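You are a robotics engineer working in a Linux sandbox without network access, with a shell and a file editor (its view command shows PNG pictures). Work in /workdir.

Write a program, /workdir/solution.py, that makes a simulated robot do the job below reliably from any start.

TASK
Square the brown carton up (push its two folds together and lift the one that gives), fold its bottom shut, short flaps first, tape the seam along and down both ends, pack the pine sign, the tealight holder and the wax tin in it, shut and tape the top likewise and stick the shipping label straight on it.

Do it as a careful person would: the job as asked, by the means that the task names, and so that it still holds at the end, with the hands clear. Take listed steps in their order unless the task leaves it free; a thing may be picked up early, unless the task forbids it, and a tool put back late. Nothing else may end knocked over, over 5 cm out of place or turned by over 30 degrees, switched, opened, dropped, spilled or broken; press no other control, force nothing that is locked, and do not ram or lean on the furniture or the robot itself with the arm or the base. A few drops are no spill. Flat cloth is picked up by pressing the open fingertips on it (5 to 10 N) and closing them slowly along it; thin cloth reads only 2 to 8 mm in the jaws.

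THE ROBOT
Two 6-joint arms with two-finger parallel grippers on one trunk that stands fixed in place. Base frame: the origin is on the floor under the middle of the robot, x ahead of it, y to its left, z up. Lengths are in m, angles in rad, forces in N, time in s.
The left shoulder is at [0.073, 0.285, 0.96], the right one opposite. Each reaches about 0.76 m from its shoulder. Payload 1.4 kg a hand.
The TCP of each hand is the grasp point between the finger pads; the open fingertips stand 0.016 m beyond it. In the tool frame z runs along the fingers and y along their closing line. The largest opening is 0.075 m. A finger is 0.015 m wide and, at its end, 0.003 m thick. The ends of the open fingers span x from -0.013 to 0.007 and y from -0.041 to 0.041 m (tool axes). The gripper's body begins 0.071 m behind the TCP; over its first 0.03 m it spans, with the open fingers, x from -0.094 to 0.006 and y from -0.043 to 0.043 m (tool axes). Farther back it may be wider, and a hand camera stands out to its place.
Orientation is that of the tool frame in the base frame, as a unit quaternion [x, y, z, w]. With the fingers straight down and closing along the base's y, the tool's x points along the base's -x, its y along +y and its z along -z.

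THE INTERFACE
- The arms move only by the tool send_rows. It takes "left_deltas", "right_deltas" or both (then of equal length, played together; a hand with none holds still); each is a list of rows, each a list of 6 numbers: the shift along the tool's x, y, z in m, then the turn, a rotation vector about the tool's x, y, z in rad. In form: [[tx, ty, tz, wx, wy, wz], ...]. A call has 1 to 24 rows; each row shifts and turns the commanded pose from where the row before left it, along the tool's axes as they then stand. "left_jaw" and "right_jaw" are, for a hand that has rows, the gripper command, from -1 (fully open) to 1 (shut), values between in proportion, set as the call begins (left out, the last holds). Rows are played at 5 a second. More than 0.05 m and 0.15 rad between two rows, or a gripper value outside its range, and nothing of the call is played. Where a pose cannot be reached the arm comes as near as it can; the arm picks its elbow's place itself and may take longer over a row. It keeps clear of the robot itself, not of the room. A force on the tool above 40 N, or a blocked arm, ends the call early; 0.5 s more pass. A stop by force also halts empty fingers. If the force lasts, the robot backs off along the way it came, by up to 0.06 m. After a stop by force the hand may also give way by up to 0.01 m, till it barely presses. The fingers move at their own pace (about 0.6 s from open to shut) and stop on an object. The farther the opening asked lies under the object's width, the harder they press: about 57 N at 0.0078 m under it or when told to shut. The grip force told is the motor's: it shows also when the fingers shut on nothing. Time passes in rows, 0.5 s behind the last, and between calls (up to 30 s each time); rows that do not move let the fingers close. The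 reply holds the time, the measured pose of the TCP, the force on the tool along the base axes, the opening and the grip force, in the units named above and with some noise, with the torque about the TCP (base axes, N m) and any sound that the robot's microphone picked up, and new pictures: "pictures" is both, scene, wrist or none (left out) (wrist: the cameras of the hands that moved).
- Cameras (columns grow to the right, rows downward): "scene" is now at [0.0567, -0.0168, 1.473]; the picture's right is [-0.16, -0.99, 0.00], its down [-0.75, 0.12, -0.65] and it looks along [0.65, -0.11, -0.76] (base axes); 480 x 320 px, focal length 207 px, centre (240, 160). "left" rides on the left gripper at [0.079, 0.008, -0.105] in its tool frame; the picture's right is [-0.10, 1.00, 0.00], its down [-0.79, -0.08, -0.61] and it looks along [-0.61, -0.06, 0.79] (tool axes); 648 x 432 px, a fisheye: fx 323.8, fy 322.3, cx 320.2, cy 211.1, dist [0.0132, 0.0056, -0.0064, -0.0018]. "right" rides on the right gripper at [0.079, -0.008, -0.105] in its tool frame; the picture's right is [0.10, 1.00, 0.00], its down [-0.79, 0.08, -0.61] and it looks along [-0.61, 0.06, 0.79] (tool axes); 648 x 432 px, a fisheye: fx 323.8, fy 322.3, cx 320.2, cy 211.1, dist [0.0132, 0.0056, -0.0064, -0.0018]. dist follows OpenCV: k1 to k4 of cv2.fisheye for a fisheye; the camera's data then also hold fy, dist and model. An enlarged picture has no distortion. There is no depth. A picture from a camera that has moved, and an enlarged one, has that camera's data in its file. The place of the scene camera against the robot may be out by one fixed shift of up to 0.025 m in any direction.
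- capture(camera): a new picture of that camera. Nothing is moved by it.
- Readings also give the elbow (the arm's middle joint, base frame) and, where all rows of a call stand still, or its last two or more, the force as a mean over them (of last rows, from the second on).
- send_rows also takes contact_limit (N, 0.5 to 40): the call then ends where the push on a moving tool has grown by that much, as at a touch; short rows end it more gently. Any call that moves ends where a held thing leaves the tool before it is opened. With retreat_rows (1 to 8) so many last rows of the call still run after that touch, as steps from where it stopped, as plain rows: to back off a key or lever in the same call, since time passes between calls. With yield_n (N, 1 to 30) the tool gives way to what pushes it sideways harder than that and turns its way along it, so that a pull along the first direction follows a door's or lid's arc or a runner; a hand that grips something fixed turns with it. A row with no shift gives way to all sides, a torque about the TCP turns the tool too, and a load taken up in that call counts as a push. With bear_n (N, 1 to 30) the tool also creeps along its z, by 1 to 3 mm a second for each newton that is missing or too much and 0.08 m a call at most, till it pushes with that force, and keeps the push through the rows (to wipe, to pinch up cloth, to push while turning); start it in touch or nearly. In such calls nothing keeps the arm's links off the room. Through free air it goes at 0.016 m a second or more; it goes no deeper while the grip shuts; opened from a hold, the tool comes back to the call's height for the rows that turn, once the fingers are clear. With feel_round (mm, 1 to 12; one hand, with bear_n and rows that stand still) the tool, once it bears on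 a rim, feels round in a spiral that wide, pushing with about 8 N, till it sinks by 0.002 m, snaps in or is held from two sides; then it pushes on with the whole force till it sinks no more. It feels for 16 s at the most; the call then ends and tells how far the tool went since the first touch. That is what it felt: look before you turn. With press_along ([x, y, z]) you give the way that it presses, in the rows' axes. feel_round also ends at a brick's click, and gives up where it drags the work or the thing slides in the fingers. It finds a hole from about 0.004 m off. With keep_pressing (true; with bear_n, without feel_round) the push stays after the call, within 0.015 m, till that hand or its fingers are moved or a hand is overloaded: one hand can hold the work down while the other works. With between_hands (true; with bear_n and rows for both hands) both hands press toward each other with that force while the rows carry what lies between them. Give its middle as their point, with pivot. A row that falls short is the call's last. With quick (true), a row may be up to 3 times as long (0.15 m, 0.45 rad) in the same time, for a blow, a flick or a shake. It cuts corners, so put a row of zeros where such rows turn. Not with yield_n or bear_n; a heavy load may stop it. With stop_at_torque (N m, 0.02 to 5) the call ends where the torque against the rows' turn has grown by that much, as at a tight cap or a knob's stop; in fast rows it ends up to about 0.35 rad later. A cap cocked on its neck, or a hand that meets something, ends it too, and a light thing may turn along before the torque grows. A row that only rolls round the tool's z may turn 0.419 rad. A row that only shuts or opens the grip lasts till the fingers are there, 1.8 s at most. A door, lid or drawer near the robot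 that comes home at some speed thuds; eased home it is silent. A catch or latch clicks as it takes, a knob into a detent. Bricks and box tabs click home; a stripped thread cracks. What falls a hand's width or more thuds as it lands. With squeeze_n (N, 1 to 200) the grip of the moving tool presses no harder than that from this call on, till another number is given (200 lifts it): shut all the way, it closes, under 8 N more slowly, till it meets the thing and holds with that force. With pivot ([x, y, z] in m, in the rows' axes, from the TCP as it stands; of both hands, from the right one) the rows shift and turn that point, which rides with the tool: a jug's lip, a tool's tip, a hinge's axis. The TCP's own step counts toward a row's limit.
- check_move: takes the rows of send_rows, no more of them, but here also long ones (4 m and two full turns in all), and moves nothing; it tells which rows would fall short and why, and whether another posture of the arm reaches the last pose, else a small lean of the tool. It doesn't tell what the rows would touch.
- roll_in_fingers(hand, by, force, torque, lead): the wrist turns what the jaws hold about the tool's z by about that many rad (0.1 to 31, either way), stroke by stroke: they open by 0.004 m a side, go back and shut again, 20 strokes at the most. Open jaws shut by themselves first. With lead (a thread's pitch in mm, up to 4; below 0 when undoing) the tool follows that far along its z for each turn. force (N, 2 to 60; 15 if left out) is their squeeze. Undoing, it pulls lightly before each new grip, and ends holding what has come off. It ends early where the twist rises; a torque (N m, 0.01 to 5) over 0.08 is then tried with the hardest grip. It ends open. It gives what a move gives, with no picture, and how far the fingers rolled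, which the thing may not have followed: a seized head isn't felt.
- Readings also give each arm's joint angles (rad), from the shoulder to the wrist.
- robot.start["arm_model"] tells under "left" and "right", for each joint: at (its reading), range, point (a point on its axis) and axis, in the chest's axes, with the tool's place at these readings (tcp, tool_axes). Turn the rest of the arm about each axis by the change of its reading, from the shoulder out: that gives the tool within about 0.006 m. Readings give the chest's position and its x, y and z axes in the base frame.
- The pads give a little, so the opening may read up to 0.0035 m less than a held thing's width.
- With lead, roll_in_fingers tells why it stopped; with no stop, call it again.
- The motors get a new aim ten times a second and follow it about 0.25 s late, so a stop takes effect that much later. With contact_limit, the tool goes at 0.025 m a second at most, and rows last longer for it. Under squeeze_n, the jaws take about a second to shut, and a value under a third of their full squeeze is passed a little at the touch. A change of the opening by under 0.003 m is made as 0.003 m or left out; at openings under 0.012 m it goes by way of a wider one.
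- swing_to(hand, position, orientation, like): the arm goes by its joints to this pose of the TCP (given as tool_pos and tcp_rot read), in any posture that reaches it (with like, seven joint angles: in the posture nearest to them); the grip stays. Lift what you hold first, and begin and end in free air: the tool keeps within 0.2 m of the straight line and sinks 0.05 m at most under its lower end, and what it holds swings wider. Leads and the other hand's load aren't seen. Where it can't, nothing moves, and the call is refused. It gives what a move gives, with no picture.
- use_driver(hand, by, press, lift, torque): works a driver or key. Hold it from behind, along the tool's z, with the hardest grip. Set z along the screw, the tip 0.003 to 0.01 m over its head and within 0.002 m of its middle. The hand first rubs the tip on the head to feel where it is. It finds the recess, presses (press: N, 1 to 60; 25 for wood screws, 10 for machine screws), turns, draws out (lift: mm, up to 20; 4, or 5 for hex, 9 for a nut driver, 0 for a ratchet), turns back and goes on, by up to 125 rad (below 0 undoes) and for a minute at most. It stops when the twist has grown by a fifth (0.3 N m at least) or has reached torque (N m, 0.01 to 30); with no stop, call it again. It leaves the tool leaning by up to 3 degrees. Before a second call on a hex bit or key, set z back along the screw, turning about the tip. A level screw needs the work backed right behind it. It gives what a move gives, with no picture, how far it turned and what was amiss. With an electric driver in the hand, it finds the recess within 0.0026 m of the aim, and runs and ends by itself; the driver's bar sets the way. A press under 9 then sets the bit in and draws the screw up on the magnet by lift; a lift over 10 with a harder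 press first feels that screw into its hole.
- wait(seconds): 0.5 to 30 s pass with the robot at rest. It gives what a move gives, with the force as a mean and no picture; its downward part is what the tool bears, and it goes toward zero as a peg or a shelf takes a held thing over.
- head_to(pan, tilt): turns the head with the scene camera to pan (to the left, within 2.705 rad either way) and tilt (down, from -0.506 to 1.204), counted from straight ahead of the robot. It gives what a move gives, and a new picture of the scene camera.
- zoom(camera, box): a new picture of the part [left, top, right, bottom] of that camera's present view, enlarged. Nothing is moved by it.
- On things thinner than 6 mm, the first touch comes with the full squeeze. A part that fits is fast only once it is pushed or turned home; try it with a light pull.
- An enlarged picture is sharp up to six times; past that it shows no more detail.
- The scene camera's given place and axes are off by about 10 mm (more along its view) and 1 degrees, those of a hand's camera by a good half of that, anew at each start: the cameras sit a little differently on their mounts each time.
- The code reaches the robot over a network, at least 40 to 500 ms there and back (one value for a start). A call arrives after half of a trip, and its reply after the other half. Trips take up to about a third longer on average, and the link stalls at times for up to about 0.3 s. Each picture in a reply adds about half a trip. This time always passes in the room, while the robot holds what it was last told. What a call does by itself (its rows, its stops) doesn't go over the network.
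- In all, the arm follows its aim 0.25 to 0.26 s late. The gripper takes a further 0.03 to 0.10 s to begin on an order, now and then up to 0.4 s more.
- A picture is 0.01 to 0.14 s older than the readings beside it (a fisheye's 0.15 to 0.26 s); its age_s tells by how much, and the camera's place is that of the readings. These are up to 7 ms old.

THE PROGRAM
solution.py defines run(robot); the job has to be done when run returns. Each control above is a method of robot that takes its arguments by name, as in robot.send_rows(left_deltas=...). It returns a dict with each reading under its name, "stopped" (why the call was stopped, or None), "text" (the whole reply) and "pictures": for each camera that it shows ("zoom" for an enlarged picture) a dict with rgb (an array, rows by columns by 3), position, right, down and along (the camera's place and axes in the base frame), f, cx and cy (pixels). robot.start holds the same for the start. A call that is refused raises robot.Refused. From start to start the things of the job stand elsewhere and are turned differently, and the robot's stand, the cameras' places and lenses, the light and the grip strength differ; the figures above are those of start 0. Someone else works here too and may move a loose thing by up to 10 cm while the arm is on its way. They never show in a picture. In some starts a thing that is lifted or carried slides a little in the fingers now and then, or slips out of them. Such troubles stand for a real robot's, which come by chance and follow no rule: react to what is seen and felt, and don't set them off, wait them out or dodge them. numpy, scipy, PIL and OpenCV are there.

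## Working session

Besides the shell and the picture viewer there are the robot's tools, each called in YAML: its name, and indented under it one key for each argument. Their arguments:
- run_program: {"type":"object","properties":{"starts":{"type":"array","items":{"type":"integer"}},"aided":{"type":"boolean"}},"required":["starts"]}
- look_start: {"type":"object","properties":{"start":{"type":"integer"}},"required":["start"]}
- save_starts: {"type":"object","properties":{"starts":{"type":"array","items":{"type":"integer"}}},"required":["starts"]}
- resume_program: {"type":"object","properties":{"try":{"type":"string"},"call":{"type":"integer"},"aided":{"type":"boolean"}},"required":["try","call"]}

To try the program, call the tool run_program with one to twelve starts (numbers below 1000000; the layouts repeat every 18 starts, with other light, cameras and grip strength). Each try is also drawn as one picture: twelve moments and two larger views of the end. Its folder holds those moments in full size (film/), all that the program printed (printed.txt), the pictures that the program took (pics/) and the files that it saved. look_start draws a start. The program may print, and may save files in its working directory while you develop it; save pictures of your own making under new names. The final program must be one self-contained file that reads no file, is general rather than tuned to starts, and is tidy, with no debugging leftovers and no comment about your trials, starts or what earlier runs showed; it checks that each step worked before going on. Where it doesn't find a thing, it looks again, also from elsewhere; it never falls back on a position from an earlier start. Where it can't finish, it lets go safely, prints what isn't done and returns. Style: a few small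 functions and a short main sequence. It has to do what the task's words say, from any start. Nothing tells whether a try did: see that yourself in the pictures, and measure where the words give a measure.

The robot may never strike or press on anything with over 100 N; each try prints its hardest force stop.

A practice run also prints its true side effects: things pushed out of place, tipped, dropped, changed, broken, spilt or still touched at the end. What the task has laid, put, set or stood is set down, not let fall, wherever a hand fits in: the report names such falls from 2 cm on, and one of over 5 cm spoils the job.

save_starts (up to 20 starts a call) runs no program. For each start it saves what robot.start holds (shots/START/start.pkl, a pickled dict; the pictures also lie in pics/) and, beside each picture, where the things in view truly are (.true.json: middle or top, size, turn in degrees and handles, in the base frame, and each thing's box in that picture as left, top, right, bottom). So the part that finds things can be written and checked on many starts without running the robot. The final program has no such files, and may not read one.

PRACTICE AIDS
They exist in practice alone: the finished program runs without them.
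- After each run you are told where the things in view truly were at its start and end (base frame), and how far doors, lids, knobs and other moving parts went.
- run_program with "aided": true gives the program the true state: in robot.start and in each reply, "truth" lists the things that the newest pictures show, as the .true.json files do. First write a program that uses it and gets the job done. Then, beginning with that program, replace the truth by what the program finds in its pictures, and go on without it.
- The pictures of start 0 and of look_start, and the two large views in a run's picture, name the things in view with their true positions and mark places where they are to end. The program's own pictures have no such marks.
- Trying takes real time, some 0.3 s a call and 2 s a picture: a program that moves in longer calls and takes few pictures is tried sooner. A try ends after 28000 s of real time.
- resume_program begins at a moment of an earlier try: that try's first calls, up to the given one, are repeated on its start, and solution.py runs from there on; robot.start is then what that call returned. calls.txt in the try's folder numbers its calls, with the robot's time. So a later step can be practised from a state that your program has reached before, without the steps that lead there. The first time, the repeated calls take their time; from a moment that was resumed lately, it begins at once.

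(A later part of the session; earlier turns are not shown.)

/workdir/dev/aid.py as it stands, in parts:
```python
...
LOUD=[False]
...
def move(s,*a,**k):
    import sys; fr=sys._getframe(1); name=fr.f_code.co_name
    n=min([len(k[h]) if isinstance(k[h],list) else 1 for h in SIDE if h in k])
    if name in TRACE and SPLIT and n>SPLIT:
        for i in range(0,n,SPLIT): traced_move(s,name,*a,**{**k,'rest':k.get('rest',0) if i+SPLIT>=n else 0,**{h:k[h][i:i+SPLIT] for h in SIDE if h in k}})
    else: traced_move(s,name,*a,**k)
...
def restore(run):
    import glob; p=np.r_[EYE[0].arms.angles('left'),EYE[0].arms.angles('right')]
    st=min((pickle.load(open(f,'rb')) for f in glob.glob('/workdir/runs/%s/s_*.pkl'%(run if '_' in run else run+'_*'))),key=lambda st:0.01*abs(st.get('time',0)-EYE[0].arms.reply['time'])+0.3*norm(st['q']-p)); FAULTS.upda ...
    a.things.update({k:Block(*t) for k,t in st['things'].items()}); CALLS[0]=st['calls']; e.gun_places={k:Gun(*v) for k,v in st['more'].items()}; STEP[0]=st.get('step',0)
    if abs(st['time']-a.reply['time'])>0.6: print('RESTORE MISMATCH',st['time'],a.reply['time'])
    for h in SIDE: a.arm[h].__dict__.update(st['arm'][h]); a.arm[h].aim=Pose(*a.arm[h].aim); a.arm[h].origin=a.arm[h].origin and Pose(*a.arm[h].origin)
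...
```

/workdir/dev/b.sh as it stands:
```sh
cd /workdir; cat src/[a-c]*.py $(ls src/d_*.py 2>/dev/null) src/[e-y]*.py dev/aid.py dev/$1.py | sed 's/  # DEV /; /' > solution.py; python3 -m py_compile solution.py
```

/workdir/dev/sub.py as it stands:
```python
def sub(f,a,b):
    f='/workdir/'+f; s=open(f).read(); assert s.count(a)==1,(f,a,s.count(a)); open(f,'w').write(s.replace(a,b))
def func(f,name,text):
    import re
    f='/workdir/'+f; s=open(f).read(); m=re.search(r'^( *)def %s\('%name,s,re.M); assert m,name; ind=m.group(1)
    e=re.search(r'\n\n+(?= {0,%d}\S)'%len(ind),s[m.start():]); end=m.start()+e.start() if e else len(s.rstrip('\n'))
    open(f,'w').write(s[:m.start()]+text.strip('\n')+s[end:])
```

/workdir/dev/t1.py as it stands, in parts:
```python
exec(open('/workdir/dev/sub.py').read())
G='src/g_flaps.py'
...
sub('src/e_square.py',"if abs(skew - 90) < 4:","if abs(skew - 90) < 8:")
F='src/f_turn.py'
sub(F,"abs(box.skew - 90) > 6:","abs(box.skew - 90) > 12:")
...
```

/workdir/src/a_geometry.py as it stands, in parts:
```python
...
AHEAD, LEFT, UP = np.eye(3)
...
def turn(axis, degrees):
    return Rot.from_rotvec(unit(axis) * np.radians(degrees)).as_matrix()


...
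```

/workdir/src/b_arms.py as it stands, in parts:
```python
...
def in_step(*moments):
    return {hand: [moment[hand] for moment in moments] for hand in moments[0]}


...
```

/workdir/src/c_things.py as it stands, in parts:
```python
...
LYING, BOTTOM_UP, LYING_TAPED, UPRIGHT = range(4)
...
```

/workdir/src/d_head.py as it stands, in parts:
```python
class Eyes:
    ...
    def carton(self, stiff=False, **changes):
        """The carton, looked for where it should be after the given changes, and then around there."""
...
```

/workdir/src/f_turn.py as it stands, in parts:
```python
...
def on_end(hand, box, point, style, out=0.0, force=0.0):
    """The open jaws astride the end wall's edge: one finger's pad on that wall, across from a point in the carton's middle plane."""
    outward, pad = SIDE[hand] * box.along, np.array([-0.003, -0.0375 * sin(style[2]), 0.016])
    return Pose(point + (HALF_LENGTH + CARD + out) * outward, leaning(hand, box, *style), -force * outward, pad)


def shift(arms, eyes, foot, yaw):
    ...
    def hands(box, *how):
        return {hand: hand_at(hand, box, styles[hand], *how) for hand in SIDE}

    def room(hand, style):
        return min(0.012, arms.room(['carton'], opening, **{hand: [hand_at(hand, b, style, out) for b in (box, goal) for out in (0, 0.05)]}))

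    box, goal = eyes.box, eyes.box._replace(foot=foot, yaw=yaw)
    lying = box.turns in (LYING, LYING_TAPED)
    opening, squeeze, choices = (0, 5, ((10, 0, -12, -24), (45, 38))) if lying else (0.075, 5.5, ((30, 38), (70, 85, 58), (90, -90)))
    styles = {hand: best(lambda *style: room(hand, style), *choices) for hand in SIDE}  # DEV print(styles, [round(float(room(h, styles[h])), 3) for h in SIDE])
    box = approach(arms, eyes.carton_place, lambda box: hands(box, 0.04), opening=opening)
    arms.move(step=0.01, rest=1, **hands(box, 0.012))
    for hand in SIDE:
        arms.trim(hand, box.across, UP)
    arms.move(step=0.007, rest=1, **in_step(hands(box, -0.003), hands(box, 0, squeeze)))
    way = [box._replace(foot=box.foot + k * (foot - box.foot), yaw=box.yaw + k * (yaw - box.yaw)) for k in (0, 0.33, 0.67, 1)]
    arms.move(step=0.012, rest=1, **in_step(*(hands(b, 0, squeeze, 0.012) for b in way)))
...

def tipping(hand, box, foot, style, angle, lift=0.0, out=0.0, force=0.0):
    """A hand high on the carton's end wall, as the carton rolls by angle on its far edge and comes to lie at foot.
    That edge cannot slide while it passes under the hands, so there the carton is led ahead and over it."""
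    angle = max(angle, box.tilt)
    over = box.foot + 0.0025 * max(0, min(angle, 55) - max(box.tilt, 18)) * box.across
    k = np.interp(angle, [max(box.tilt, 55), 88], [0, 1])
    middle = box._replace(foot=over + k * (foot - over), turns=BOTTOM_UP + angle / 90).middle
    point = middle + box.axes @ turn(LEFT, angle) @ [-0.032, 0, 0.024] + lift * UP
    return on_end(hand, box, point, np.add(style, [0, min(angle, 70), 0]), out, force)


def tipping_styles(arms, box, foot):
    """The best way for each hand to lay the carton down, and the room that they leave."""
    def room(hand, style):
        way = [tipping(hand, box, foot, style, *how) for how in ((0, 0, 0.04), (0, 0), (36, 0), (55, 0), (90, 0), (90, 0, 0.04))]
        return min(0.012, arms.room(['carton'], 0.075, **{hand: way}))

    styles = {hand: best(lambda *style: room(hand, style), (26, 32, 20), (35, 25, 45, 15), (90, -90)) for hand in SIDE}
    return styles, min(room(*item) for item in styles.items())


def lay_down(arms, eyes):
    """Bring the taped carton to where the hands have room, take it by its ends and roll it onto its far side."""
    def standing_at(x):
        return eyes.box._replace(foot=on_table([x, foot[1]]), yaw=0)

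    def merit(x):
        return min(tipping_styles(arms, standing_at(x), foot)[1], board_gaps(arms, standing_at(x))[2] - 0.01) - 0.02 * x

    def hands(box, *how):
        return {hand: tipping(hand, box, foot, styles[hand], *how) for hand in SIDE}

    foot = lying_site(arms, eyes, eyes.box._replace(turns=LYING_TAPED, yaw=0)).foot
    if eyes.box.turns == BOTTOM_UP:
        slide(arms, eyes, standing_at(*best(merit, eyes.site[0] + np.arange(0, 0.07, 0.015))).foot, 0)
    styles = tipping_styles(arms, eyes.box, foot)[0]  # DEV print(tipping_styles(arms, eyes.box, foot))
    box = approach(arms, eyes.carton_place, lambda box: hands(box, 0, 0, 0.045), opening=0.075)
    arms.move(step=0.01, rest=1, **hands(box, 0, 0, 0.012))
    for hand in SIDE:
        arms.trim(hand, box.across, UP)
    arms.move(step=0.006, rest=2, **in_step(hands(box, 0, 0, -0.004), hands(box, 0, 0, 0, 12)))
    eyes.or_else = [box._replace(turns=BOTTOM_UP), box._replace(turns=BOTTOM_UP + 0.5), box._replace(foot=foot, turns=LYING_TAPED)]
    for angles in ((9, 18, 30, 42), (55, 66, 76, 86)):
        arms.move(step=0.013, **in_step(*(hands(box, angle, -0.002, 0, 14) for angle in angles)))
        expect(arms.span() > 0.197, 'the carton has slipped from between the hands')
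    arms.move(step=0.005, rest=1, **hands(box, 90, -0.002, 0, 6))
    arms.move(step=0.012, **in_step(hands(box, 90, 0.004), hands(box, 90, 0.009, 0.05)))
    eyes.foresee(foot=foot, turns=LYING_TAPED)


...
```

resume_program:
  try: "180_start107"
  call: 324
  aided: true

```text
start 107: the program ran to its end; ended at 753 s after 78 calls; force stops 0; side effects: none; picture: runs/186_start107/film.png
truly, at the start (base frame, m): pine sign middle [0.493, -0.445, 0.764], turned -91.0 degrees; brown carton inside top [0.297, 0.006, 0.818], turned -79.0 degrees; tealight holder middle [0.371, -0.49, 0.775], turned -97.0 degrees; wax tin middle [0.376, -0.392, 0.769], turned -93.0 degrees; shipping label middle [0.464, 0.365, 0.83], turned -91.0 degrees; brown carton left bottom flap middle [0.252, 0.028, 0.748], turned to 0.0 degrees (shut 90.0, open 0.0); brown carton left wall middle [0.335, 0.045, 0.748], turned to 2.0 degrees (shut 90.0, open 0.0); brown carton front bottom flap middle [0.254, -0.002, 0.742], turned to 0.0 degrees (shut 90.0, open 0.0); brown carton left top flap middle [0.418, 0.061, 0.748], turned to 0.0 degrees (shut 90.0, open 0.0); brown carton front top flap middle [0.428, 0.032, 0.742], turned to 0.0 degrees (shut 90.0, open 0.0); brown carton back bottom flap middle [0.283, -0.149, 0.751], turned to 0.0 degrees (shut 90.0, open 0.0); brown carton back wall middle [0.37, -0.132, 0.751], turned to 178.0 degrees (shut 90.0, open 0.0); red tape gun middle [0.39, 0.226, 0.784], turned -1.0 degrees; brown carton right bottom flap middle [0.292, -0.178, 0.744], turned to -0.0 degrees (shut 90.0, open 0.0); brown carton right wall middle [0.376, -0.162, 0.744], turned to 2.0 degrees (shut 90.0, open 0.0); brown carton back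 top flap middle [0.457, -0.115, 0.751], turned to 0.0 degrees (shut 90.0, open 0.0)
truly, at the end (base frame, m): brown carton middle [0.336, -0.014, 0.866], turned -92.0 degrees; brown carton inside top [0.412, -0.016, 0.911], turned -92.0 degrees; shipping label middle [0.464, 0.365, 0.83], turned -91.0 degrees; brown carton left wall middle [0.416, 0.091, 0.866], turned to 90.2 degrees (shut 90.0, open 0.0); brown carton right wall middle [0.409, -0.123, 0.866], turned to 90.2 degrees (shut 90.0, open 0.0); brown carton left bottom flap middle [0.415, 0.053, 0.911], turned to 93.9 degrees (shut 90.0, open 0.0); brown carton right bottom flap middle [0.41, -0.085, 0.909], turned to 95.7 degrees (shut 90.0, open 0.0); brown carton front bottom flap middle [0.374, -0.015, 0.917], turned to 90.4 degrees (shut 90.0, open 0.0); brown carton left top flap middle [0.416, 0.091, 0.782], turned to 0.0 degrees (shut 90.0, open 0.0); brown carton back bottom flap middle [0.451, -0.017, 0.917], turned to 90.2 degrees (shut 90.0, open 0.0); brown carton right top flap middle [0.409, -0.123, 0.782], turned to 0.0 degrees (shut 90.0, open 0.0); brown carton back wall middle [0.489, -0.018, 0.866], turned to 89.8 degrees (shut 90.0, open 0.0); brown carton front top flap middle [0.336, -0.014, 0.778], turned to 0.7 degrees (shut 90.0, open 0.0); black work board middle [0.398, 0.294, 0.747], turned -91.0 degrees; red tape gun middle [0.29, 0.336, 0.784], turned -81.0 degrees; carton leaflet middle [0.638, -0.088, 0.873], turned -88.0 degrees
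truly, parts that move: brown carton left bottom flap turns from 90 (shut) to 0 (open) degrees: 0 at the start, 0 to 97.3 on the way, 93.9 at the end; brown carton left wall turns from 90 (shut) to 0 (open) degrees: 2 at the start, 2 to 90.3 on the way, 90.2 at the end; brown carton front bottom flap turns from 90 (shut) to 0 (open) degrees: 0 at the start, 0 to 90.6 on the way, 90.4 at the end; brown carton left top flap turns from 90 (shut) to 0 (open) degrees: 0 at the start, 0 to 0 on the way, 0 at the end; brown carton front top flap turns from 90 (shut) to 0 (open) degrees: 0 at the start, 0 to 0.8 on the way, 0.7 at the end; brown carton back bottom flap turns from 90 (shut) to 0 (open) degrees: 0 at the start, 0 to 90.8 on the way, 90.2 at the end; brown carton back wall turns from 90 (shut) to 0 (open) degrees: 178 at the start, 89.8 to 178 on the way, 89.8 at the end; brown carton right bottom flap turns from 90 (shut) to 0 (open) degrees: -0 at the start, -0 to 96.3 on the way, 95.7 at the end
 623 #326 BOX 1 (0.389 -0.003) y-34 a90[90 90 90 90] ?
 623 #327 > shift
{'left': (38, 58, -90), 'right': (30, 70, 90)} [0.012, 0.012]
 629 #330 BOX 1 (0.389 -0.003) y-34 a90[90 90 90 90] TRUE 1 (0.388 -0.003) y-35 a90[91 91 97 96]
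 640 #336 BOX 1 (0.410 -0.002) y-1 a90[90 90 90 90] TRUE 1 (0.409 -0.002) y-2 a90[91 91 96 96]
 640 #337 BOX 1 (0.410 -0.002) y-1 a90[90 90 90 90] TRUE 1 (0.409 -0.002) y-2 a90[91 91 96 96]
tilt 20 12 0.05173630641775865
 652 #345  .hang L(1 3 -3)F(-1 8 -5) R(-7 -3 -5)F(1 -7 -5) T 1 (0.410 -0.004) y-1 a90[91 91 96 96] in (-42 108 0)(33 -94 2) (-45 -102 8)(33 94 1)
 656 #347  .hang L(0 3 -3)F(-1 8 -5) R(-8 -3 -8)F(2 -8 -4) T 1 (0.410 -0.004) y-1 a90[91 91 95 96] in (-43 108 1)(33 -94 2) (-47 -102 8)(33 94 2)
tilt 30 12 0.08315412657920429
 674 #357  .hang L(1 2 -1)F(-1 9 -4) R(-5 -4 -4)F(0 -7 -5) T 1 (0.410 -0.007) y-1 a90[91 91 94 96] in (-41 108 -1)(49 -87 3) (-43 -102 5)(49 87 3)
 677 #359  .hang L(1 3 -2)F(0 9 -4) R(-4 -4 -4)F(0 -8 -5) T 1 (0.410 -0.007) y-1 a90[90 90 94 96] in (-42 108 0)(49 -87 3) (-44 -102 5)(49 87 3)
tilt 40 12 0.1000674249676201
 690 #367  .hang L(1 3 8)F(-1 9 -6) R(-1 -5 3)F(-1 -9 -5) T 1 (0.411 -0.008) y-1 a90[90 90 94 96] OFF 1 -1 0.016 in (-17 108 -1)(65 -76 5) (-19 -102 2)(62 79 4)
 693 #369  .hang L(1 3 8)F(0 9 -6) R(-1 -5 2)F(0 -9 -4) T 1 (0.411 -0.008) y-1 a90[90 90 94 96] OFF 1 -1 0.017 in (-17 108 -1)(65 -76 5) (-19 -102 1)(62 79 4)
tilt 52 12 0.11117488641220115
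 707 #377  .hang L(0 4 9)F(-1 10 -5) R(-1 -4 4)F(2 -9 -5) T 1 (0.410 -0.011) y-1 a90[90 90 94 96] OFF 1 -1 0.015 in (-19 108 1)(79 -61 7) (-19 -102 3)(77 64 6)
 710 #379  .hang L(0 4 8)F(0 10 -6) R(-2 -4 3)F(0 -10 -4) T 1 (0.411 -0.011) y-1 a90[90 90 94 96] OFF 1 -1 0.015 in (-19 107 1)(79 -61 6) (-20 -102 2)(77 64 6)
tilt 40 7 0.10197792684181649
 723 #387  .hang L(1 2 6)F(0 4 -6) R(-3 -3 3)F(0 -4 -5) T 1 (0.411 -0.013) y-1 a90[90 90 94 96] OFF 0 -1 0.019 in (-17 109 0)(65 -76 5) (-16 -103 2)(62 78 5)
 726 #389  .hang L(0 2 5)F(0 5 -5) R(-2 -3 2)F(0 -4 -4) T 1 (0.411 -0.013) y-1 a90[90 90 94 96] OFF 1 -1 0.020 in (-17 109 0)(65 -76 6) (-16 -103 2)(62 78 5)
tilt 30 12 0.08396133532714016
 742 #399  .hang L(0 3 5)F(0 8 -6) R(-5 -4 -6)F(-1 -9 -4) T 1 (0.413 -0.016) y-1 a90[90 90 94 96] in (-35 108 -1)(51 -86 3) (-40 -102 4)(46 89 3)
 746 #401  .hang L(0 3 4)F(0 8 -5) R(-5 -5 -7)F(0 -8 -4) T 1 (0.413 -0.016) y-1 a90[90 90 94 96] in (-35 108 -2)(51 -86 3) (-40 -102 4)(46 89 3)
```

```bash
cd /workdir && python3 - <<'E'
exec(open('/workdir/dev/sub.py').read())
func('src/f_turn.py','tipping','''def tipping(hand, box, foot, style, angle, lift=0.0, out=0.0, force=0.0):
    """A hand near the upper corner of the carton's end wall, as the carton rolls by angle and comes to lie at foot."""
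    angle = max(angle, box.tilt)
    k = np.interp(angle, [max(box.tilt, 25), 90], [0, 1])
    middle = box._replace(foot=box.foot + k * (foot - box.foot), turns=BOTTOM_UP + angle / 90).middle
    point = middle + box.axes @ turn(LEFT, angle) @ [-0.046, 0, 0.026] + lift * UP
    return on_end(hand, box, point, np.add(style, [0, min(angle, 78), 0]), out, force)
''')
sub('src/f_turn.py','((0, 0, 0.04), (0, 0), (36, 0), (55, 0), (90, 0), (90, 0, 0.04))','((0, 0.02, 0.04), (0, 0), (40, 0.02), (65, 0.02), (90, 0), (90, 0.02, 0.04))')
sub('src/f_turn.py','(26, 32, 20), (35, 25, 45, 15), (90, -90))','(45, 42), (35, 45, 25, 55), (90, -90))')
sub('src/f_turn.py','hands(box, 0, 0, 0.045), opening','hands(box, 0, 0.02, 0.045), opening')
sub('src/f_turn.py','hands(box, 0, 0, 0, 12)','hands(box, 0, 0, 0, 11)')
sub('src/f_turn.py','''    for angles in ((9, 18, 30, 42), (55, 66, 76, 86)):
        arms.move(step=0.013, **in_step(*(hands(box, angle, -0.002, 0, 14) for angle in angles)))
''','''    for stages in (((10, 0.008), (25, 0.02), (42, 0.024), (60, 0.024)), ((75, 0.02), (86, 0.015))):
        arms.move(step=0.012, **in_step(*(hands(box, angle, lift, 0, 12) for angle, lift in stages)))
''')
sub('src/f_turn.py','hands(box, 90, 0.009, 0.05)','hands(box, 90, 0.025, 0.05)')
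sub('src/f_turn.py','((30, 38), (70, 85, 58), (90, -90))','((44, 50), (70, 85, 58), (90, -90))')
sub('src/f_turn.py','''one finger's pad on that wall, across from a point in the carton's middle plane."""''','''one finger's pad on that wall, across from a point in the carton's middle plane.
    The pad grips only if the fingers lean by 40 degrees or more."""''')
E
cat > dev/m3.py <<'E'
TRIES=1; TRACE={'lay_down'}; SHOW='zoom'; FORCES=False; SPLIT=1; LOCAL=True; LOUD=[1]
def main(arms,eyes):
    restore('180'); eyes.carton()
    lay_down(arms,eyes); eyes.carton()
E
sh dev/b.sh m3; grep -n "shift(\|slide(" src/*.py
```

```text
src/f_turn.py:22:def shift(arms, eyes, foot, yaw):
src/f_turn.py:53:def slide(arms, eyes, foot, yaw):
src/f_turn.py:59:        shift(arms, eyes, foot, yaw)
src/f_turn.py:154:        slide(arms, eyes, standing_at(*best(merit, eyes.site[0] + np.arange(0, 0.07, 0.015))).foot, 0)
src/f_turn.py:182:                shift(arms, eyes, place.foot, place.yaw)
src/h_tape.py:142:        slide(arms, eyes, eyes.site, TAPING_YAW)
src/j_label.py:95:            slide(arms, eyes, eyes.site, -8)
```

resume_program:
  try: "180_start107"
  call: 324
  aided: true

```text
start 107: the program ran to its end; ended at 672 s after 40 calls; force stops 0; side effects: none; picture: runs/187_start107/film.png
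truly, at the start (base frame, m): pine sign middle [0.493, -0.445, 0.764], turned -91.0 degrees; brown carton inside top [0.297, 0.006, 0.818], turned -79.0 degrees; tealight holder middle [0.371, -0.49, 0.775], turned -97.0 degrees; wax tin middle [0.376, -0.392, 0.769], turned -93.0 degrees; shipping label middle [0.464, 0.365, 0.83], turned -91.0 degrees; brown carton left bottom flap middle [0.252, 0.028, 0.748], turned to 0.0 degrees (shut 90.0, open 0.0); brown carton left wall middle [0.335, 0.045, 0.748], turned to 2.0 degrees (shut 90.0, open 0.0); brown carton front bottom flap middle [0.254, -0.002, 0.742], turned to 0.0 degrees (shut 90.0, open 0.0); brown carton left top flap middle [0.418, 0.061, 0.748], turned to 0.0 degrees (shut 90.0, open 0.0); brown carton front top flap middle [0.428, 0.032, 0.742], turned to 0.0 degrees (shut 90.0, open 0.0); brown carton back bottom flap middle [0.283, -0.149, 0.751], turned to 0.0 degrees (shut 90.0, open 0.0); brown carton back wall middle [0.37, -0.132, 0.751], turned to 178.0 degrees (shut 90.0, open 0.0); red tape gun middle [0.39, 0.226, 0.784], turned -1.0 degrees; brown carton right bottom flap middle [0.292, -0.178, 0.744], turned to -0.0 degrees (shut 90.0, open 0.0); brown carton right wall middle [0.376, -0.162, 0.744], turned to 2.0 degrees (shut 90.0, open 0.0); brown carton back top flap middle [0.457, -0.115, 0.751], turned to 0.0 degrees (shut 90.0, open 0.0)
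truly, at the end (base frame, m): brown carton middle [0.424, -0.003, 0.895], turned -90.0 degrees; shipping label middle [0.464, 0.365, 0.83], turned -91.0 degrees; brown carton right wall middle [0.424, -0.11, 0.818], turned to 90.2 degrees (shut 90.0, open 0.0); brown carton left wall middle [0.424, 0.104, 0.819], turned to 90.2 degrees (shut 90.0, open 0.0); brown carton front bottom flap middle [0.474, -0.004, 0.857], turned to 90.5 degrees (shut 90.0, open 0.0); brown carton left top flap middle [0.339, 0.104, 0.819], turned to 0.0 degrees (shut 90.0, open 0.0); brown carton right top flap middle [0.339, -0.11, 0.819], turned to 0.0 degrees (shut 90.0, open 0.0); brown carton front top flap middle [0.335, -0.003, 0.895], turned to 0.3 degrees (shut 90.0, open 0.0); carton leaflet middle [0.638, -0.088, 0.873], turned -88.0 degrees; black work board middle [0.398, 0.294, 0.747], turned -91.0 degrees; brown carton back top flap middle [0.335, -0.002, 0.743], turned to 1.3 degrees (shut 90.0, open 0.0); label feeder middle [0.49, 0.364, 0.792], turned -91.0 degrees; red tape gun middle [0.29, 0.336, 0.784], turned -81.0 degrees; red work board middle [0.424, -0.442, 0.747], turned -93.0 degrees
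truly, parts that move: brown carton left bottom flap turns from 90 (shut) to 0 (open) degrees: 0 at the start, 0 to 97.3 on the way, 95 at the end; brown carton left wall turns from 90 (shut) to 0 (open) degrees: 2 at the start, 2 to 90.3 on the way, 90.2 at the end; brown carton front bottom flap turns from 90 (shut) to 0 (open) degrees: 0 at the start, 0 to 90.6 on the way, 90.5 at the end; brown carton left top flap turns from 90 (shut) to 0 (open) degrees: 0 at the start, 0 to 0 on the way, 0 at the end; brown carton front top flap turns from 90 (shut) to 0 (open) degrees: 0 at the start, 0 to 0.8 on the way, 0.3 at the end; brown carton back bottom flap turns from 90 (shut) to 0 (open) degrees: 0 at the start, 0 to 90.8 on the way, 90.5 at the end; brown carton back wall turns from 90 (shut) to 0 (open) degrees: 178 at the start, 89.8 to 178 on the way, 89.8 at the end; brown carton right bottom flap turns from 90 (shut) to 0 (open) degrees: -0 at the start, -0 to 96.3 on the way, 94.5 at the end
 623 #326 BOX 1 (0.389 -0.003) y-34 a90[90 90 90 90] ?
 623 #326 > lay_down
 623 #327 > shift
{'left': (44, 58, -90), 'right': (44, 70, 90)} [0.012, 0.012]
 630 #330 BOX 1 (0.389 -0.003) y-34 a90[90 90 90 90] TRUE 1 (0.388 -0.003) y-35 a90[91 91 97 96]
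 640 #336 BOX 1 (0.393 0.000) y-0 a90[90 90 90 90] TRUE 1 (0.391 -0.001) y-1 a90[91 91 96 96]
({'left': (45, 25, -90), 'right': (45, 25, 90)}, 0.012)
 640 #337 BOX 1 (0.393 0.000) y-0 a90[90 90 90 90] TRUE 1 (0.391 -0.001) y-1 a90[91 91 96 96]
 646 #339 BOX 1 (0.393 0.000) y-0 a90[90 90 90 90] TRUE 1 (0.391 -0.001) y-1 a90[91 91 96 96]
 648 #341  .lay_d L(1 1 0) R(2 0 2) T 1 (0.391 -0.001) y-1 a90[91 91 96 96] in (-26 120 -47)(31 -70 65) (-24 -121 -45)(31 72 62)
 649 #343  .lay_d L(-1 -3 0) R(-4 3 -1) T 1 (0.393 -0.003) y-1 a90[91 91 96 96] in (-26 110 -47)(31 -69 65) (-27 -105 -42)(31 70 64)
 652 #345  .lay_d L(2 3 -1) R(1 -3 -4) T 1 (0.391 -0.003) y-1 a90[91 91 96 96] in (-26 107 -48)(30 -70 65) (-28 -103 -43)(29 73 62)
 653 #347  .lay_d L(-5 3 -7) R(-7 -4 -11) T 1 (0.393 -0.003) y-1 a90[91 91 96 96] OFF 10 -1 0.023 in (-32 107 -44)(29 -69 66) (-34 -103 -39)(26 73 63)
 655 #349  .lay_d L(-2 3 -3) R(-6 -4 -8) T 1 (0.393 -0.003) y-1 a90[91 91 95 96] OFF 25 -1 0.043 in (-29 107 -47)(29 -70 66) (-32 -103 -41)(27 73 62)
 657 #351  .lay_d L(-3 3 -2) R(-8 -4 -6) T 1 (0.401 -0.004) y-1 a90[91 91 90 96] OFF 42 -1 0.047 in (-28 108 -47)(29 -69 66) (-32 -102 -42)(27 73 63)
 659 #353  .lay_d L(1 4 -3) R(-3 -4 -6) T 2 (0.408 -0.004) y-1 a90 OFF -30 -1 0.081 in (-24 107 -49)(30 -69 65) (-28 -102 -44)(29 73 62)
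 660 #355  .lay_d L(-2 5 -3) R(-7 -3 -4) T 2 (0.417 -0.004) y-0 a90 OFF -16 -0 0.055 in (-25 107 -45)(29 -71 64) (-30 -101 -44)(29 71 64)
 662 #357  .lay_d L(1 5 -6) R(-3 -4 -6) T 2 (0.427 -0.004) y-0 a90 OFF -12 -1 0.025 in (-24 107 -49)(30 -70 65) (-28 -101 -46)(30 71 64)
 664 #359  .lay_d L(0 4 -9) R(-1 -2 -6) T 2 (0.423 -0.004) y-1 a90 in (-24 109 -48)(17 -72 68) (-28 -103 -45)(20 70 68)
 666 #361  .lay_d L(0 0 -6) R(-4 1 -4) T 2 (0.425 -0.003) y-0 a90 OFF -3 -0 0.005 in (-25 111 -50)(19 -71 68) (-27 -106 -48)(19 70 69)
 668 #363  .lay_d L(-1 1 -4) R(-4 -2 -1) T 2 (0.424 -0.003) y-0 a90 in (-23 160 -75)(16 -71 68) (-26 -153 -72)(16 71 69)
 668 #364 BOX 2 (0.425 -0.002) y0 a90 TRUE 2 (0.424 -0.003) y-0 a90
```

```bash
cd /workdir && python3 - <<'E'
exec(open('/workdir/dev/sub.py').read())
sub('src/f_turn.py','hands(box, 90, 0.004), hands(box, 90, 0.025, 0.05)','hands(box, 90, 0, 0.008), hands(box, 90, 0.025, 0.05)')
E
sh dev/b.sh m1
```

```text
(no output)
```

run_program:
  starts: [101,104,108,109,110,111,112,113,114,115,116,117]
  aided: true

```text
start 101: the program ran to its end; ended at 1143 s after 625 calls; force stops 0; side effects: none; picture: runs/188_start101/film.png
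truly, at the start (base frame, m): pine sign middle [0.487, -0.344, 0.764], turned -94.0 degrees; brown carton inside top [0.356, 0.029, 0.818], turned -97.0 degrees; tealight holder middle [0.362, -0.38, 0.775], turned -100.0 degrees; wax tin middle [0.373, -0.283, 0.769], turned -96.0 degrees; shipping label middle [0.54, 0.426, 0.83], turned -86.0 degrees; brown carton left bottom flap middle [0.319, 0.064, 0.748], turned to 0.0 degrees (shut 90.0, open 0.0); brown carton front bottom flap middle [0.312, 0.035, 0.742], turned to 0.0 degrees (shut 90.0, open 0.0); brown carton back wall middle [0.382, -0.125, 0.751], turned to 178.0 degrees (shut 90.0, open 0.0); brown carton back bottom flap middle [0.294, -0.114, 0.751], turned to 0.0 degrees (shut 90.0, open 0.0); brown carton left wall middle [0.404, 0.054, 0.748], turned to 2.0 degrees (shut 90.0, open 0.0); brown carton back top flap middle [0.47, -0.135, 0.751], turned to 0.0 degrees (shut 90.0, open 0.0); red work board middle [0.418, -0.336, 0.747], turned -96.0 degrees; brown carton left top flap middle [0.488, 0.044, 0.748], turned to 0.0 degrees (shut 90.0, open 0.0); brown carton front top flap middle [0.488, 0.013, 0.742], turned to 0.0 degrees (shut 90.0, open 0.0); red tape gun middle [0.479, 0.281, 0.784], turned 4.0 degrees; carton leaflet middle [0.698, -0.03, 0.873], turned -90.0 degrees
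truly, at the end (base frame, m): brown carton middle [0.468, -0.01, 0.792], turned -117.0 degrees; shipping label middle [0.37, 0.024, 0.845], turned 152.0 degrees; red work board middle [0.418, -0.336, 0.747], turned -96.0 degrees; black work board middle [0.481, 0.349, 0.747], turned -86.0 degrees; red tape gun middle [0.477, 0.284, 0.784], turned 4.0 degrees
truly, parts that move: brown carton left bottom flap turns from 90 (shut) to 0 (open) degrees: 0 at the start, -44 to 172 on the way, 89.7 at the end; brown carton front bottom flap turns from 90 (shut) to 0 (open) degrees: 0 at the start, -0.8 to 90.8 on the way, 90 at the end; brown carton back wall turns from 90 (shut) to 0 (open) degrees: 178 at the start, 45 to 178 on the way, 89.8 at the end; brown carton back bottom flap turns from 90 (shut) to 0 (open) degrees: 0 at the start, -8.9 to 90.8 on the way, 90 at the end; brown carton left wall turns from 90 (shut) to 0 (open) degrees: 2 at the start, 2 to 135 on the way, 90.2 at the end; brown carton back top flap turns from 90 (shut) to 0 (open) degrees: 0 at the start, -0.1 to 90.9 on the way, 90.4 at the end; brown carton left top flap turns from 90 (shut) to 0 (open) degrees: 0 at the start, -69.3 to 169.3 on the way, 95.5 at the end; brown carton front top flap turns from 90 (shut) to 0 (open) degrees: 0 at the start, -2.2 to 90.8 on the way, 90.7 at the end
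DONE to step 16 #624

start 104: the program ran to its end; ended at 1250 s after 658 calls; force stops 0; side effects: none; picture: runs/188_start104/film.png
truly, at the start (base frame, m): pine sign middle [0.267, -0.421, 0.764], turned 57.0 degrees; brown carton inside top [0.285, -0.005, 0.818], turned -90.0 degrees; tealight holder middle [0.394, -0.45, 0.775], turned 51.0 degrees; wax tin middle [0.337, -0.53, 0.769], turned 55.0 degrees; shipping label middle [0.405, 0.357, 0.83], turned -90.0 degrees; brown carton left bottom flap middle [0.245, 0.025, 0.748], turned to 0.0 degrees (shut 90.0, open 0.0); brown carton left wall middle [0.33, 0.025, 0.748], turned to 2.0 degrees (shut 90.0, open 0.0); brown carton front bottom flap middle [0.241, -0.005, 0.742], turned to 0.0 degrees (shut 90.0, open 0.0); brown carton left top flap middle [0.415, 0.025, 0.748], turned to 0.0 degrees (shut 90.0, open 0.0); brown carton front top flap middle [0.419, -0.005, 0.742], turned to 0.0 degrees (shut 90.0, open 0.0); brown carton back bottom flap middle [0.241, -0.155, 0.751], turned to 0.0 degrees (shut 90.0, open 0.0); red work board middle [0.324, -0.462, 0.747], turned 55.0 degrees; brown carton back wall middle [0.33, -0.155, 0.751], turned to 178.0 degrees (shut 90.0, open 0.0); red tape gun middle [0.334, 0.217, 0.784], turned 0.0 degrees; brown carton right bottom flap middle [0.245, -0.185, 0.744], turned to -0.0 degrees (shut 90.0, open 0.0); brown carton right wall middle [0.33, -0.185, 0.744], turned to 2.0 degrees (shut 90.0, open 0.0)
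truly, at the end (base frame, m): brown carton middle [0.429, -0.051, 0.792], turned -117.0 degrees; shipping label middle [0.335, 0.0, 0.845], turned 154.0 degrees; red work board middle [0.324, -0.462, 0.747], turned 55.0 degrees; label feeder middle [0.431, 0.357, 0.792], turned -90.0 degrees; black work board middle [0.34, 0.285, 0.747], turned -90.0 degrees; red tape gun middle [0.34, 0.215, 0.784], turned 1.0 degrees; brown carton right wall middle [0.314, -0.11, 0.792], turned to 91.4 degrees (shut 90.0, open 0.0)
truly, parts that move: brown carton left bottom flap turns from 90 (shut) to 0 (open) degrees: 0 at the start, -44.7 to 172 on the way, 89.7 at the end; brown carton left wall turns from 90 (shut) to 0 (open) degrees: 2 at the start, 2 to 135 on the way, 91.4 at the end; brown carton front bottom flap turns from 90 (shut) to 0 (open) degrees: 0 at the start, -1.5 to 90.7 on the way, 90 at the end; brown carton left top flap turns from 90 (shut) to 0 (open) degrees: 0 at the start, -69.8 to 172 on the way, 92.9 at the end; brown carton front top flap turns from 90 (shut) to 0 (open) degrees: 0 at the start, -5.6 to 90.6 on the way, 90.6 at the end; brown carton back bottom flap turns from 90 (shut) to 0 (open) degrees: 0 at the start, -10.5 to 90.5 on the way, 90 at the end; brown carton back wall turns from 90 (shut) to 0 (open) degrees: 178 at the start, 45 to 178 on the way, 88.6 at the end; brown carton right bottom flap turns from 90 (shut) to 0 (open) degrees: -0 at the start, -43.7 to 172 on the way, 89.7 at the end
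DONE to step 16 #657

start 108: the program ran to its end; ended at 1149 s after 633 calls; force stops 0; side effects: none; picture: runs/188_start108/film.png
truly, at the start (base frame, m): pine sign middle [0.582, -0.487, 0.764], turned -94.0 degrees; brown carton inside top [0.386, -0.092, 0.818], turned -93.0 degrees; tealight holder middle [0.458, -0.525, 0.775], turned -100.0 degrees; wax tin middle [0.468, -0.427, 0.769], turned -96.0 degrees; shipping label middle [0.628, 0.351, 0.83], turned -87.0 degrees; brown carton left bottom flap middle [0.347, -0.06, 0.748], turned to 0.0 degrees (shut 90.0, open 0.0); brown carton front bottom flap middle [0.341, -0.09, 0.742], turned to 0.0 degrees (shut 90.0, open 0.0); brown carton left wall middle [0.432, -0.064, 0.748], turned to 2.0 degrees (shut 90.0, open 0.0); brown carton back bottom flap middle [0.334, -0.239, 0.751], turned to 0.0 degrees (shut 90.0, open 0.0); brown carton left top flap middle [0.516, -0.068, 0.748], turned to 0.0 degrees (shut 90.0, open 0.0); brown carton right bottom flap middle [0.337, -0.27, 0.744], turned to -0.0 degrees (shut 90.0, open 0.0); brown carton back wall middle [0.423, -0.244, 0.751], turned to 178.0 degrees (shut 90.0, open 0.0); brown carton back top flap middle [0.512, -0.248, 0.751], turned to 0.0 degrees (shut 90.0, open 0.0); red work board middle [0.513, -0.48, 0.747], turned -96.0 degrees; red tape gun middle [0.562, 0.208, 0.784], turned 3.0 degrees
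truly, at the end (base frame, m): brown carton middle [0.456, -0.043, 0.792], turned -119.0 degrees; shipping label middle [0.362, 0.002, 0.845], turned 150.0 degrees; red work board middle [0.513, -0.48, 0.747], turned -96.0 degrees
truly, parts that move: brown carton left bottom flap turns from 90 (shut) to 0 (open) degrees: 0 at the start, -43.6 to 172 on the way, 89.8 at the end; brown carton front bottom flap turns from 90 (shut) to 0 (open) degrees: 0 at the start, -5.2 to 90.5 on the way, 90 at the end; brown carton left wall turns from 90 (shut) to 0 (open) degrees: 2 at the start, 2 to 135 on the way, 92.1 at the end; brown carton back bottom flap turns from 90 (shut) to 0 (open) degrees: 0 at the start, -9.7 to 90.4 on the way, 90.1 at the end; brown carton left top flap turns from 90 (shut) to 0 (open) degrees: 0 at the start, -69.9 to 165.5 on the way, 91.1 at the end; brown carton right bottom flap turns from 90 (shut) to 0 (open) degrees: -0 at the start, -44.9 to 172 on the way, 89.7 at the end; brown carton back wall turns from 90 (shut) to 0 (open) degrees: 178 at the start, 45 to 178 on the way, 87.9 at the end; brown carton back top flap turns from 90 (shut) to 0 (open) degrees: 0 at the start, -0.2 to 90.5 on the way, 90.1 at the end
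DONE to step 16 #632

start 109: the program ran to its end; ended at 1173 s after 650 calls; force stops 0; side effects: none; picture: runs/188_start109/film.png
truly, at the start (base frame, m): pine sign middle [0.591, -0.479, 0.764], turned -143.0 degrees; brown carton inside top [0.385, 0.045, 0.818], turned -90.0 degrees; tealight holder middle [0.482, -0.409, 0.775], turned -149.0 degrees; wax tin middle [0.562, -0.353, 0.769], turned -145.0 degrees; shipping label middle [0.505, 0.407, 0.83], turned -90.0 degrees; brown carton left bottom flap middle [0.345, 0.075, 0.748], turned to 0.0 degrees (shut 90.0, open 0.0); brown carton front bottom flap middle [0.341, 0.045, 0.742], turned to 0.0 degrees (shut 90.0, open 0.0); brown carton left wall middle [0.43, 0.075, 0.748], turned to 2.0 degrees (shut 90.0, open 0.0); red tape gun middle [0.433, 0.267, 0.784], turned 0.0 degrees; brown carton left top flap middle [0.515, 0.075, 0.748], turned to 0.0 degrees (shut 90.0, open 0.0); brown carton back bottom flap middle [0.341, -0.105, 0.751], turned to 0.0 degrees (shut 90.0, open 0.0); brown carton front top flap middle [0.519, 0.045, 0.742], turned to 0.0 degrees (shut 90.0, open 0.0); brown carton back wall middle [0.43, -0.105, 0.751], turned to 178.0 degrees (shut 90.0, open 0.0); brown carton right bottom flap middle [0.345, -0.135, 0.744], turned to -0.0 degrees (shut 90.0, open 0.0); black work board middle [0.44, 0.335, 0.747], turned -90.0 degrees; brown carton right wall middle [0.43, -0.135, 0.744], turned to 2.0 degrees (shut 90.0, open 0.0)
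truly, at the end (base frame, m): brown carton middle [0.467, -0.009, 0.792], turned -116.0 degrees; shipping label middle [0.371, 0.025, 0.845], turned 153.0 degrees; black work board middle [0.44, 0.335, 0.747], turned -90.0 degrees; red tape gun middle [0.425, 0.272, 0.784], turned 1.0 degrees; red work board middle [0.551, -0.422, 0.747], turned -145.0 degrees
truly, parts that move: brown carton left bottom flap turns from 90 (shut) to 0 (open) degrees: 0 at the start, -44.4 to 172 on the way, 89.7 at the end; brown carton front bottom flap turns from 90 (shut) to 0 (open) degrees: 0 at the start, 0 to 90.4 on the way, 90 at the end; brown carton left wall turns from 90 (shut) to 0 (open) degrees: 2 at the start, 2 to 135 on the way, 92.2 at the end; brown carton left top flap turns from 90 (shut) to 0 (open) degrees: 0 at the start, -70.2 to 172 on the way, 92.4 at the end; brown carton back bottom flap turns from 90 (shut) to 0 (open) degrees: 0 at the start, -9.6 to 90.4 on the way, 90 at the end; brown carton front top flap turns from 90 (shut) to 0 (open) degrees: 0 at the start, -3.1 to 90.5 on the way, 90.4 at the end; brown carton back wall turns from 90 (shut) to 0 (open) degrees: 178 at the start, 45 to 178 on the way, 87.8 at the end; brown carton right bottom flap turns from 90 (shut) to 0 (open) degrees: -0 at the start, -43.6 to 163 on the way, 89.7 at the end
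DONE to step 16 #649

start 110: the program ran to its end; ended at 518 s after 289 calls; force stops 0; side effects: tape gun is still touched; order carton back bottom is still touched; picture: runs/188_start110/film.png
truly, at the start (base frame, m): pine sign middle [0.388, -0.499, 0.764], turned 94.0 degrees; brown carton inside top [0.382, -0.127, 0.818], turned -82.0 degrees; tealight holder middle [0.507, -0.446, 0.775], turned 88.0 degrees; wax tin middle [0.51, -0.544, 0.769], turned 92.0 degrees; shipping label middle [0.559, 0.344, 0.83], turned -91.0 degrees; brown carton left bottom flap middle [0.338, -0.103, 0.748], turned to 0.0 degrees (shut 90.0, open 0.0); brown carton front bottom flap middle [0.338, -0.133, 0.742], turned to 0.0 degrees (shut 90.0, open 0.0); brown carton left wall middle [0.422, -0.091, 0.748], turned to 2.0 degrees (shut 90.0, open 0.0); brown carton left top flap middle [0.506, -0.079, 0.748], turned to 0.0 degrees (shut 90.0, open 0.0); red work board middle [0.458, -0.497, 0.747], turned 92.0 degrees; brown carton right bottom flap middle [0.367, -0.311, 0.744], turned to -0.0 degrees (shut 90.0, open 0.0); brown carton back bottom flap middle [0.359, -0.282, 0.751], turned to 0.0 degrees (shut 90.0, open 0.0); red tape gun middle [0.485, 0.205, 0.784], turned -1.0 degrees; brown carton back wall middle [0.447, -0.269, 0.751], turned to 178.0 degrees (shut 90.0, open 0.0); brown carton back top flap middle [0.535, -0.257, 0.751], turned to 0.0 degrees (shut 90.0, open 0.0); black work board middle [0.493, 0.273, 0.747], turned -91.0 degrees
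truly, at the end (base frame, m): brown carton middle [0.326, 0.007, 0.866], turned -125.0 degrees; pine sign middle [0.388, -0.499, 0.764], turned 94.0 degrees; brown carton inside top [0.388, -0.037, 0.911], turned -125.0 degrees; tealight holder middle [0.507, -0.446, 0.775], turned 88.0 degrees; wax tin middle [0.51, -0.544, 0.769], turned 92.0 degrees; shipping label middle [0.559, 0.344, 0.83], turned -91.0 degrees; brown carton right bottom flap middle [0.349, -0.093, 0.91], turned to 94.6 degrees (shut 90.0, open 0.0); red tape gun middle [0.438, 0.049, 1.198], turned -130.0 degrees; brown carton right wall middle [0.327, -0.124, 0.866], turned to 90.1 degrees (shut 90.0, open 0.0); brown carton front bottom flap middle [0.351, -0.01, 0.94], turned to 53.3 degrees (shut 90.0, open 0.0); brown carton back bottom flap middle [0.426, -0.063, 0.939], turned to 55.2 degrees (shut 90.0, open 0.0); brown carton back wall middle [0.452, -0.081, 0.866], turned to 89.9 degrees (shut 90.0, open 0.0); brown carton left bottom flap middle [0.428, 0.019, 0.911], turned to 92.7 degrees (shut 90.0, open 0.0); brown carton right top flap middle [0.327, -0.124, 0.782], turned to 0.0 degrees (shut 90.0, open 0.0); brown carton front top flap middle [0.326, 0.007, 0.778], turned to -0.1 degrees (shut 90.0, open 0.0); brown carton left wall middle [0.45, 0.051, 0.866], turned to 90.1 degrees (shut 90.0, open 0.0)
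truly, parts that move: brown carton left bottom flap turns from 90 (shut) to 0 (open) degrees: 0 at the start, -44.2 to 172 on the way, 92.7 at the end; brown carton front bottom flap turns from 90 (shut) to 0 (open) degrees: 0 at the start, -1.5 to 90.5 on the way, 53.3 at the end; brown carton left wall turns from 90 (shut) to 0 (open) degrees: 2 at the start, 2 to 135 on the way, 90.1 at the end; brown carton left top flap turns from 90 (shut) to 0 (open) degrees: 0 at the start, -0.2 to 0 on the way, -0.2 at the end; brown carton right bottom flap turns from 90 (shut) to 0 (open) degrees: -0 at the start, -42.9 to 172 on the way, 94.6 at the end; brown carton back bottom flap turns from 90 (shut) to 0 (open) degrees: 0 at the start, -9.9 to 90.4 on the way, 55.2 at the end; brown carton back wall turns from 90 (shut) to 0 (open) degrees: 178 at the start, 45 to 178 on the way, 89.9 at the end; brown carton back top flap turns from 90 (shut) to 0 (open) degrees: 0 at the start, 0 to 4.3 on the way, 4 at the end
#228 T seal>shut_long_flaps>tow>carton>find_carton: the carton is not found
#287 T seal: the tack does not hold
FAILED step 6 #288

start 111: the program ran to its end; ended at 1278 s after 629 calls; force stops 0; side effects: none; picture: runs/188_start111/film.png
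truly, at the start (base frame, m): pine sign middle [0.529, -0.335, 0.764], turned -68.0 degrees; brown carton inside top [0.348, 0.069, 0.818], turned -96.0 degrees; tealight holder middle [0.433, -0.423, 0.775], turned -74.0 degrees; wax tin middle [0.399, -0.331, 0.769], turned -70.0 degrees; shipping label middle [0.569, 0.495, 0.83], turned -93.0 degrees; brown carton back bottom flap middle [0.289, -0.076, 0.751], turned to 0.0 degrees (shut 90.0, open 0.0); brown carton back wall middle [0.378, -0.084, 0.751], turned to 178.0 degrees (shut 90.0, open 0.0); brown carton left bottom flap middle [0.311, 0.103, 0.748], turned to 0.0 degrees (shut 90.0, open 0.0); brown carton front bottom flap middle [0.304, 0.074, 0.742], turned to 0.0 degrees (shut 90.0, open 0.0); brown carton left wall middle [0.396, 0.095, 0.748], turned to 2.0 degrees (shut 90.0, open 0.0); brown carton back top flap middle [0.466, -0.093, 0.751], turned to 0.0 degrees (shut 90.0, open 0.0); brown carton left top flap middle [0.48, 0.086, 0.748], turned to 0.0 degrees (shut 90.0, open 0.0); brown carton front top flap middle [0.481, 0.056, 0.742], turned to 0.0 degrees (shut 90.0, open 0.0); red work board middle [0.463, -0.359, 0.747], turned -70.0 degrees; red tape gun middle [0.491, 0.358, 0.784], turned -3.0 degrees; carton leaflet middle [0.689, 0.014, 0.873], turned -91.0 degrees
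truly, at the end (base frame, m): brown carton middle [0.454, 0.023, 0.792], turned -100.0 degrees; shipping label middle [0.349, 0.033, 0.845], turned 171.0 degrees; red work board middle [0.463, -0.359, 0.747], turned -70.0 degrees; black work board middle [0.5, 0.426, 0.747], turned -93.0 degrees; red tape gun middle [0.487, 0.361, 0.784], turned -1.0 degrees
truly, parts that move: brown carton back bottom flap turns from 90 (shut) to 0 (open) degrees: 0 at the start, -9.9 to 90.6 on the way, 90 at the end; brown carton back wall turns from 90 (shut) to 0 (open) degrees: 178 at the start, 45 to 178 on the way, 89.6 at the end; brown carton left bottom flap turns from 90 (shut) to 0 (open) degrees: 0 at the start, -43.8 to 172 on the way, 89.7 at the end; brown carton front bottom flap turns from 90 (shut) to 0 (open) degrees: 0 at the start, 0 to 90.5 on the way, 90 at the end; brown carton left wall turns from 90 (shut) to 0 (open) degrees: 2 at the start, 2 to 135 on the way, 90.4 at the end; brown carton back top flap turns from 90 (shut) to 0 (open) degrees: 0 at the start, -0.1 to 90.8 on the way, 90.4 at the end; brown carton left top flap turns from 90 (shut) to 0 (open) degrees: 0 at the start, -68.9 to 172 on the way, 95.1 at the end; brown carton front top flap turns from 90 (shut) to 0 (open) degrees: 0 at the start, -2.4 to 90.9 on the way, 90.7 at the end
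DONE to step 16 #628

start 112: the program ran to its end; ended at 1223 s after 657 calls; force stops 0; side effects: none; picture: runs/188_start112/film.png
truly, at the start (base frame, m): pine sign middle [0.517, -0.491, 0.764], turned -33.0 degrees; brown carton inside top [0.453, -0.12, 0.818], turned -94.0 degrees; tealight holder middle [0.49, -0.618, 0.775], turned -39.0 degrees; wax tin middle [0.409, -0.562, 0.769], turned -35.0 degrees; shipping label middle [0.588, 0.34, 0.83], turned -95.0 degrees; brown carton back bottom flap middle [0.399, -0.266, 0.751], turned to 0.0 degrees (shut 90.0, open 0.0); brown carton left bottom flap middle [0.415, -0.087, 0.748], turned to 0.0 degrees (shut 90.0, open 0.0); brown carton front bottom flap middle [0.409, -0.117, 0.742], turned to 0.0 degrees (shut 90.0, open 0.0); brown carton back wall middle [0.487, -0.272, 0.751], turned to 178.0 degrees (shut 90.0, open 0.0); brown carton left wall middle [0.499, -0.093, 0.748], turned to 2.0 degrees (shut 90.0, open 0.0); red tape gun middle [0.504, 0.207, 0.784], turned -5.0 degrees; brown carton back top flap middle [0.576, -0.278, 0.751], turned to 0.0 degrees (shut 90.0, open 0.0); brown carton left top flap middle [0.584, -0.099, 0.748], turned to 0.0 degrees (shut 90.0, open 0.0); black work board middle [0.516, 0.274, 0.747], turned -95.0 degrees; brown carton front top flap middle [0.586, -0.129, 0.742], turned to 0.0 degrees (shut 90.0, open 0.0); red work board middle [0.477, -0.548, 0.747], turned -35.0 degrees
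truly, at the end (base frame, m): brown carton middle [0.512, -0.027, 0.792], turned -98.0 degrees; shipping label middle [0.412, -0.026, 0.845], turned 171.0 degrees; red work board middle [0.477, -0.548, 0.747], turned -35.0 degrees; black work board middle [0.516, 0.274, 0.747], turned -95.0 degrees
truly, parts that move: brown carton back bottom flap turns from 90 (shut) to 0 (open) degrees: 0 at the start, -12.5 to 90.6 on the way, 90 at the end; brown carton left bottom flap turns from 90 (shut) to 0 (open) degrees: 0 at the start, -44.2 to 172 on the way, 89.7 at the end; brown carton front bottom flap turns from 90 (shut) to 0 (open) degrees: 0 at the start, -0.7 to 90.7 on the way, 90 at the end; brown carton back wall turns from 90 (shut) to 0 (open) degrees: 178 at the start, 45 to 178 on the way, 91.6 at the end; brown carton left wall turns from 90 (shut) to 0 (open) degrees: 2 at the start, 2 to 135 on the way, 88.4 at the end; brown carton back top flap turns from 90 (shut) to 0 (open) degrees: 0 at the start, -0.3 to 90.7 on the way, 90.1 at the end; brown carton left top flap turns from 90 (shut) to 0 (open) degrees: 0 at the start, -69.5 to 172 on the way, 95.1 at the end; brown carton front top flap turns from 90 (shut) to 0 (open) degrees: 0 at the start, -3.6 to 90.5 on the way, 90.5 at the end
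#587 T put_label>peel_label: more than the label is between the fingers
DONE to step 16 #656

start 113: the program ran to its end; ended at 1165 s after 646 calls; force stops 0; side effects: none; picture: runs/188_start113/film.png
truly, at the start (base frame, m): pine sign middle [0.377, -0.387, 0.764], turned 84.0 degrees; brown carton inside top [0.402, 0.066, 0.818], turned -104.0 degrees; tealight holder middle [0.503, -0.353, 0.775], turned 78.0 degrees; wax tin middle [0.489, -0.45, 0.769], turned 82.0 degrees; shipping label middle [0.57, 0.445, 0.83], turned -85.0 degrees; brown carton left bottom flap middle [0.369, 0.105, 0.748], turned to 0.0 degrees (shut 90.0, open 0.0); brown carton front bottom flap middle [0.359, 0.077, 0.742], turned to 0.0 degrees (shut 90.0, open 0.0); brown carton back bottom flap middle [0.323, -0.069, 0.751], turned to 0.0 degrees (shut 90.0, open 0.0); brown carton left wall middle [0.452, 0.085, 0.748], turned to 2.0 degrees (shut 90.0, open 0.0); brown carton right bottom flap middle [0.32, -0.099, 0.744], turned to -0.0 degrees (shut 90.0, open 0.0); red work board middle [0.446, -0.396, 0.747], turned 82.0 degrees; brown carton back wall middle [0.41, -0.09, 0.751], turned to 178.0 degrees (shut 90.0, open 0.0); brown carton right wall middle [0.403, -0.119, 0.744], turned to 2.0 degrees (shut 90.0, open 0.0); brown carton left top flap middle [0.535, 0.065, 0.748], turned to 0.0 degrees (shut 90.0, open 0.0); brown carton front top flap middle [0.531, 0.035, 0.742], turned to 0.0 degrees (shut 90.0, open 0.0); brown carton back top flap middle [0.496, -0.111, 0.751], turned to 0.0 degrees (shut 90.0, open 0.0)
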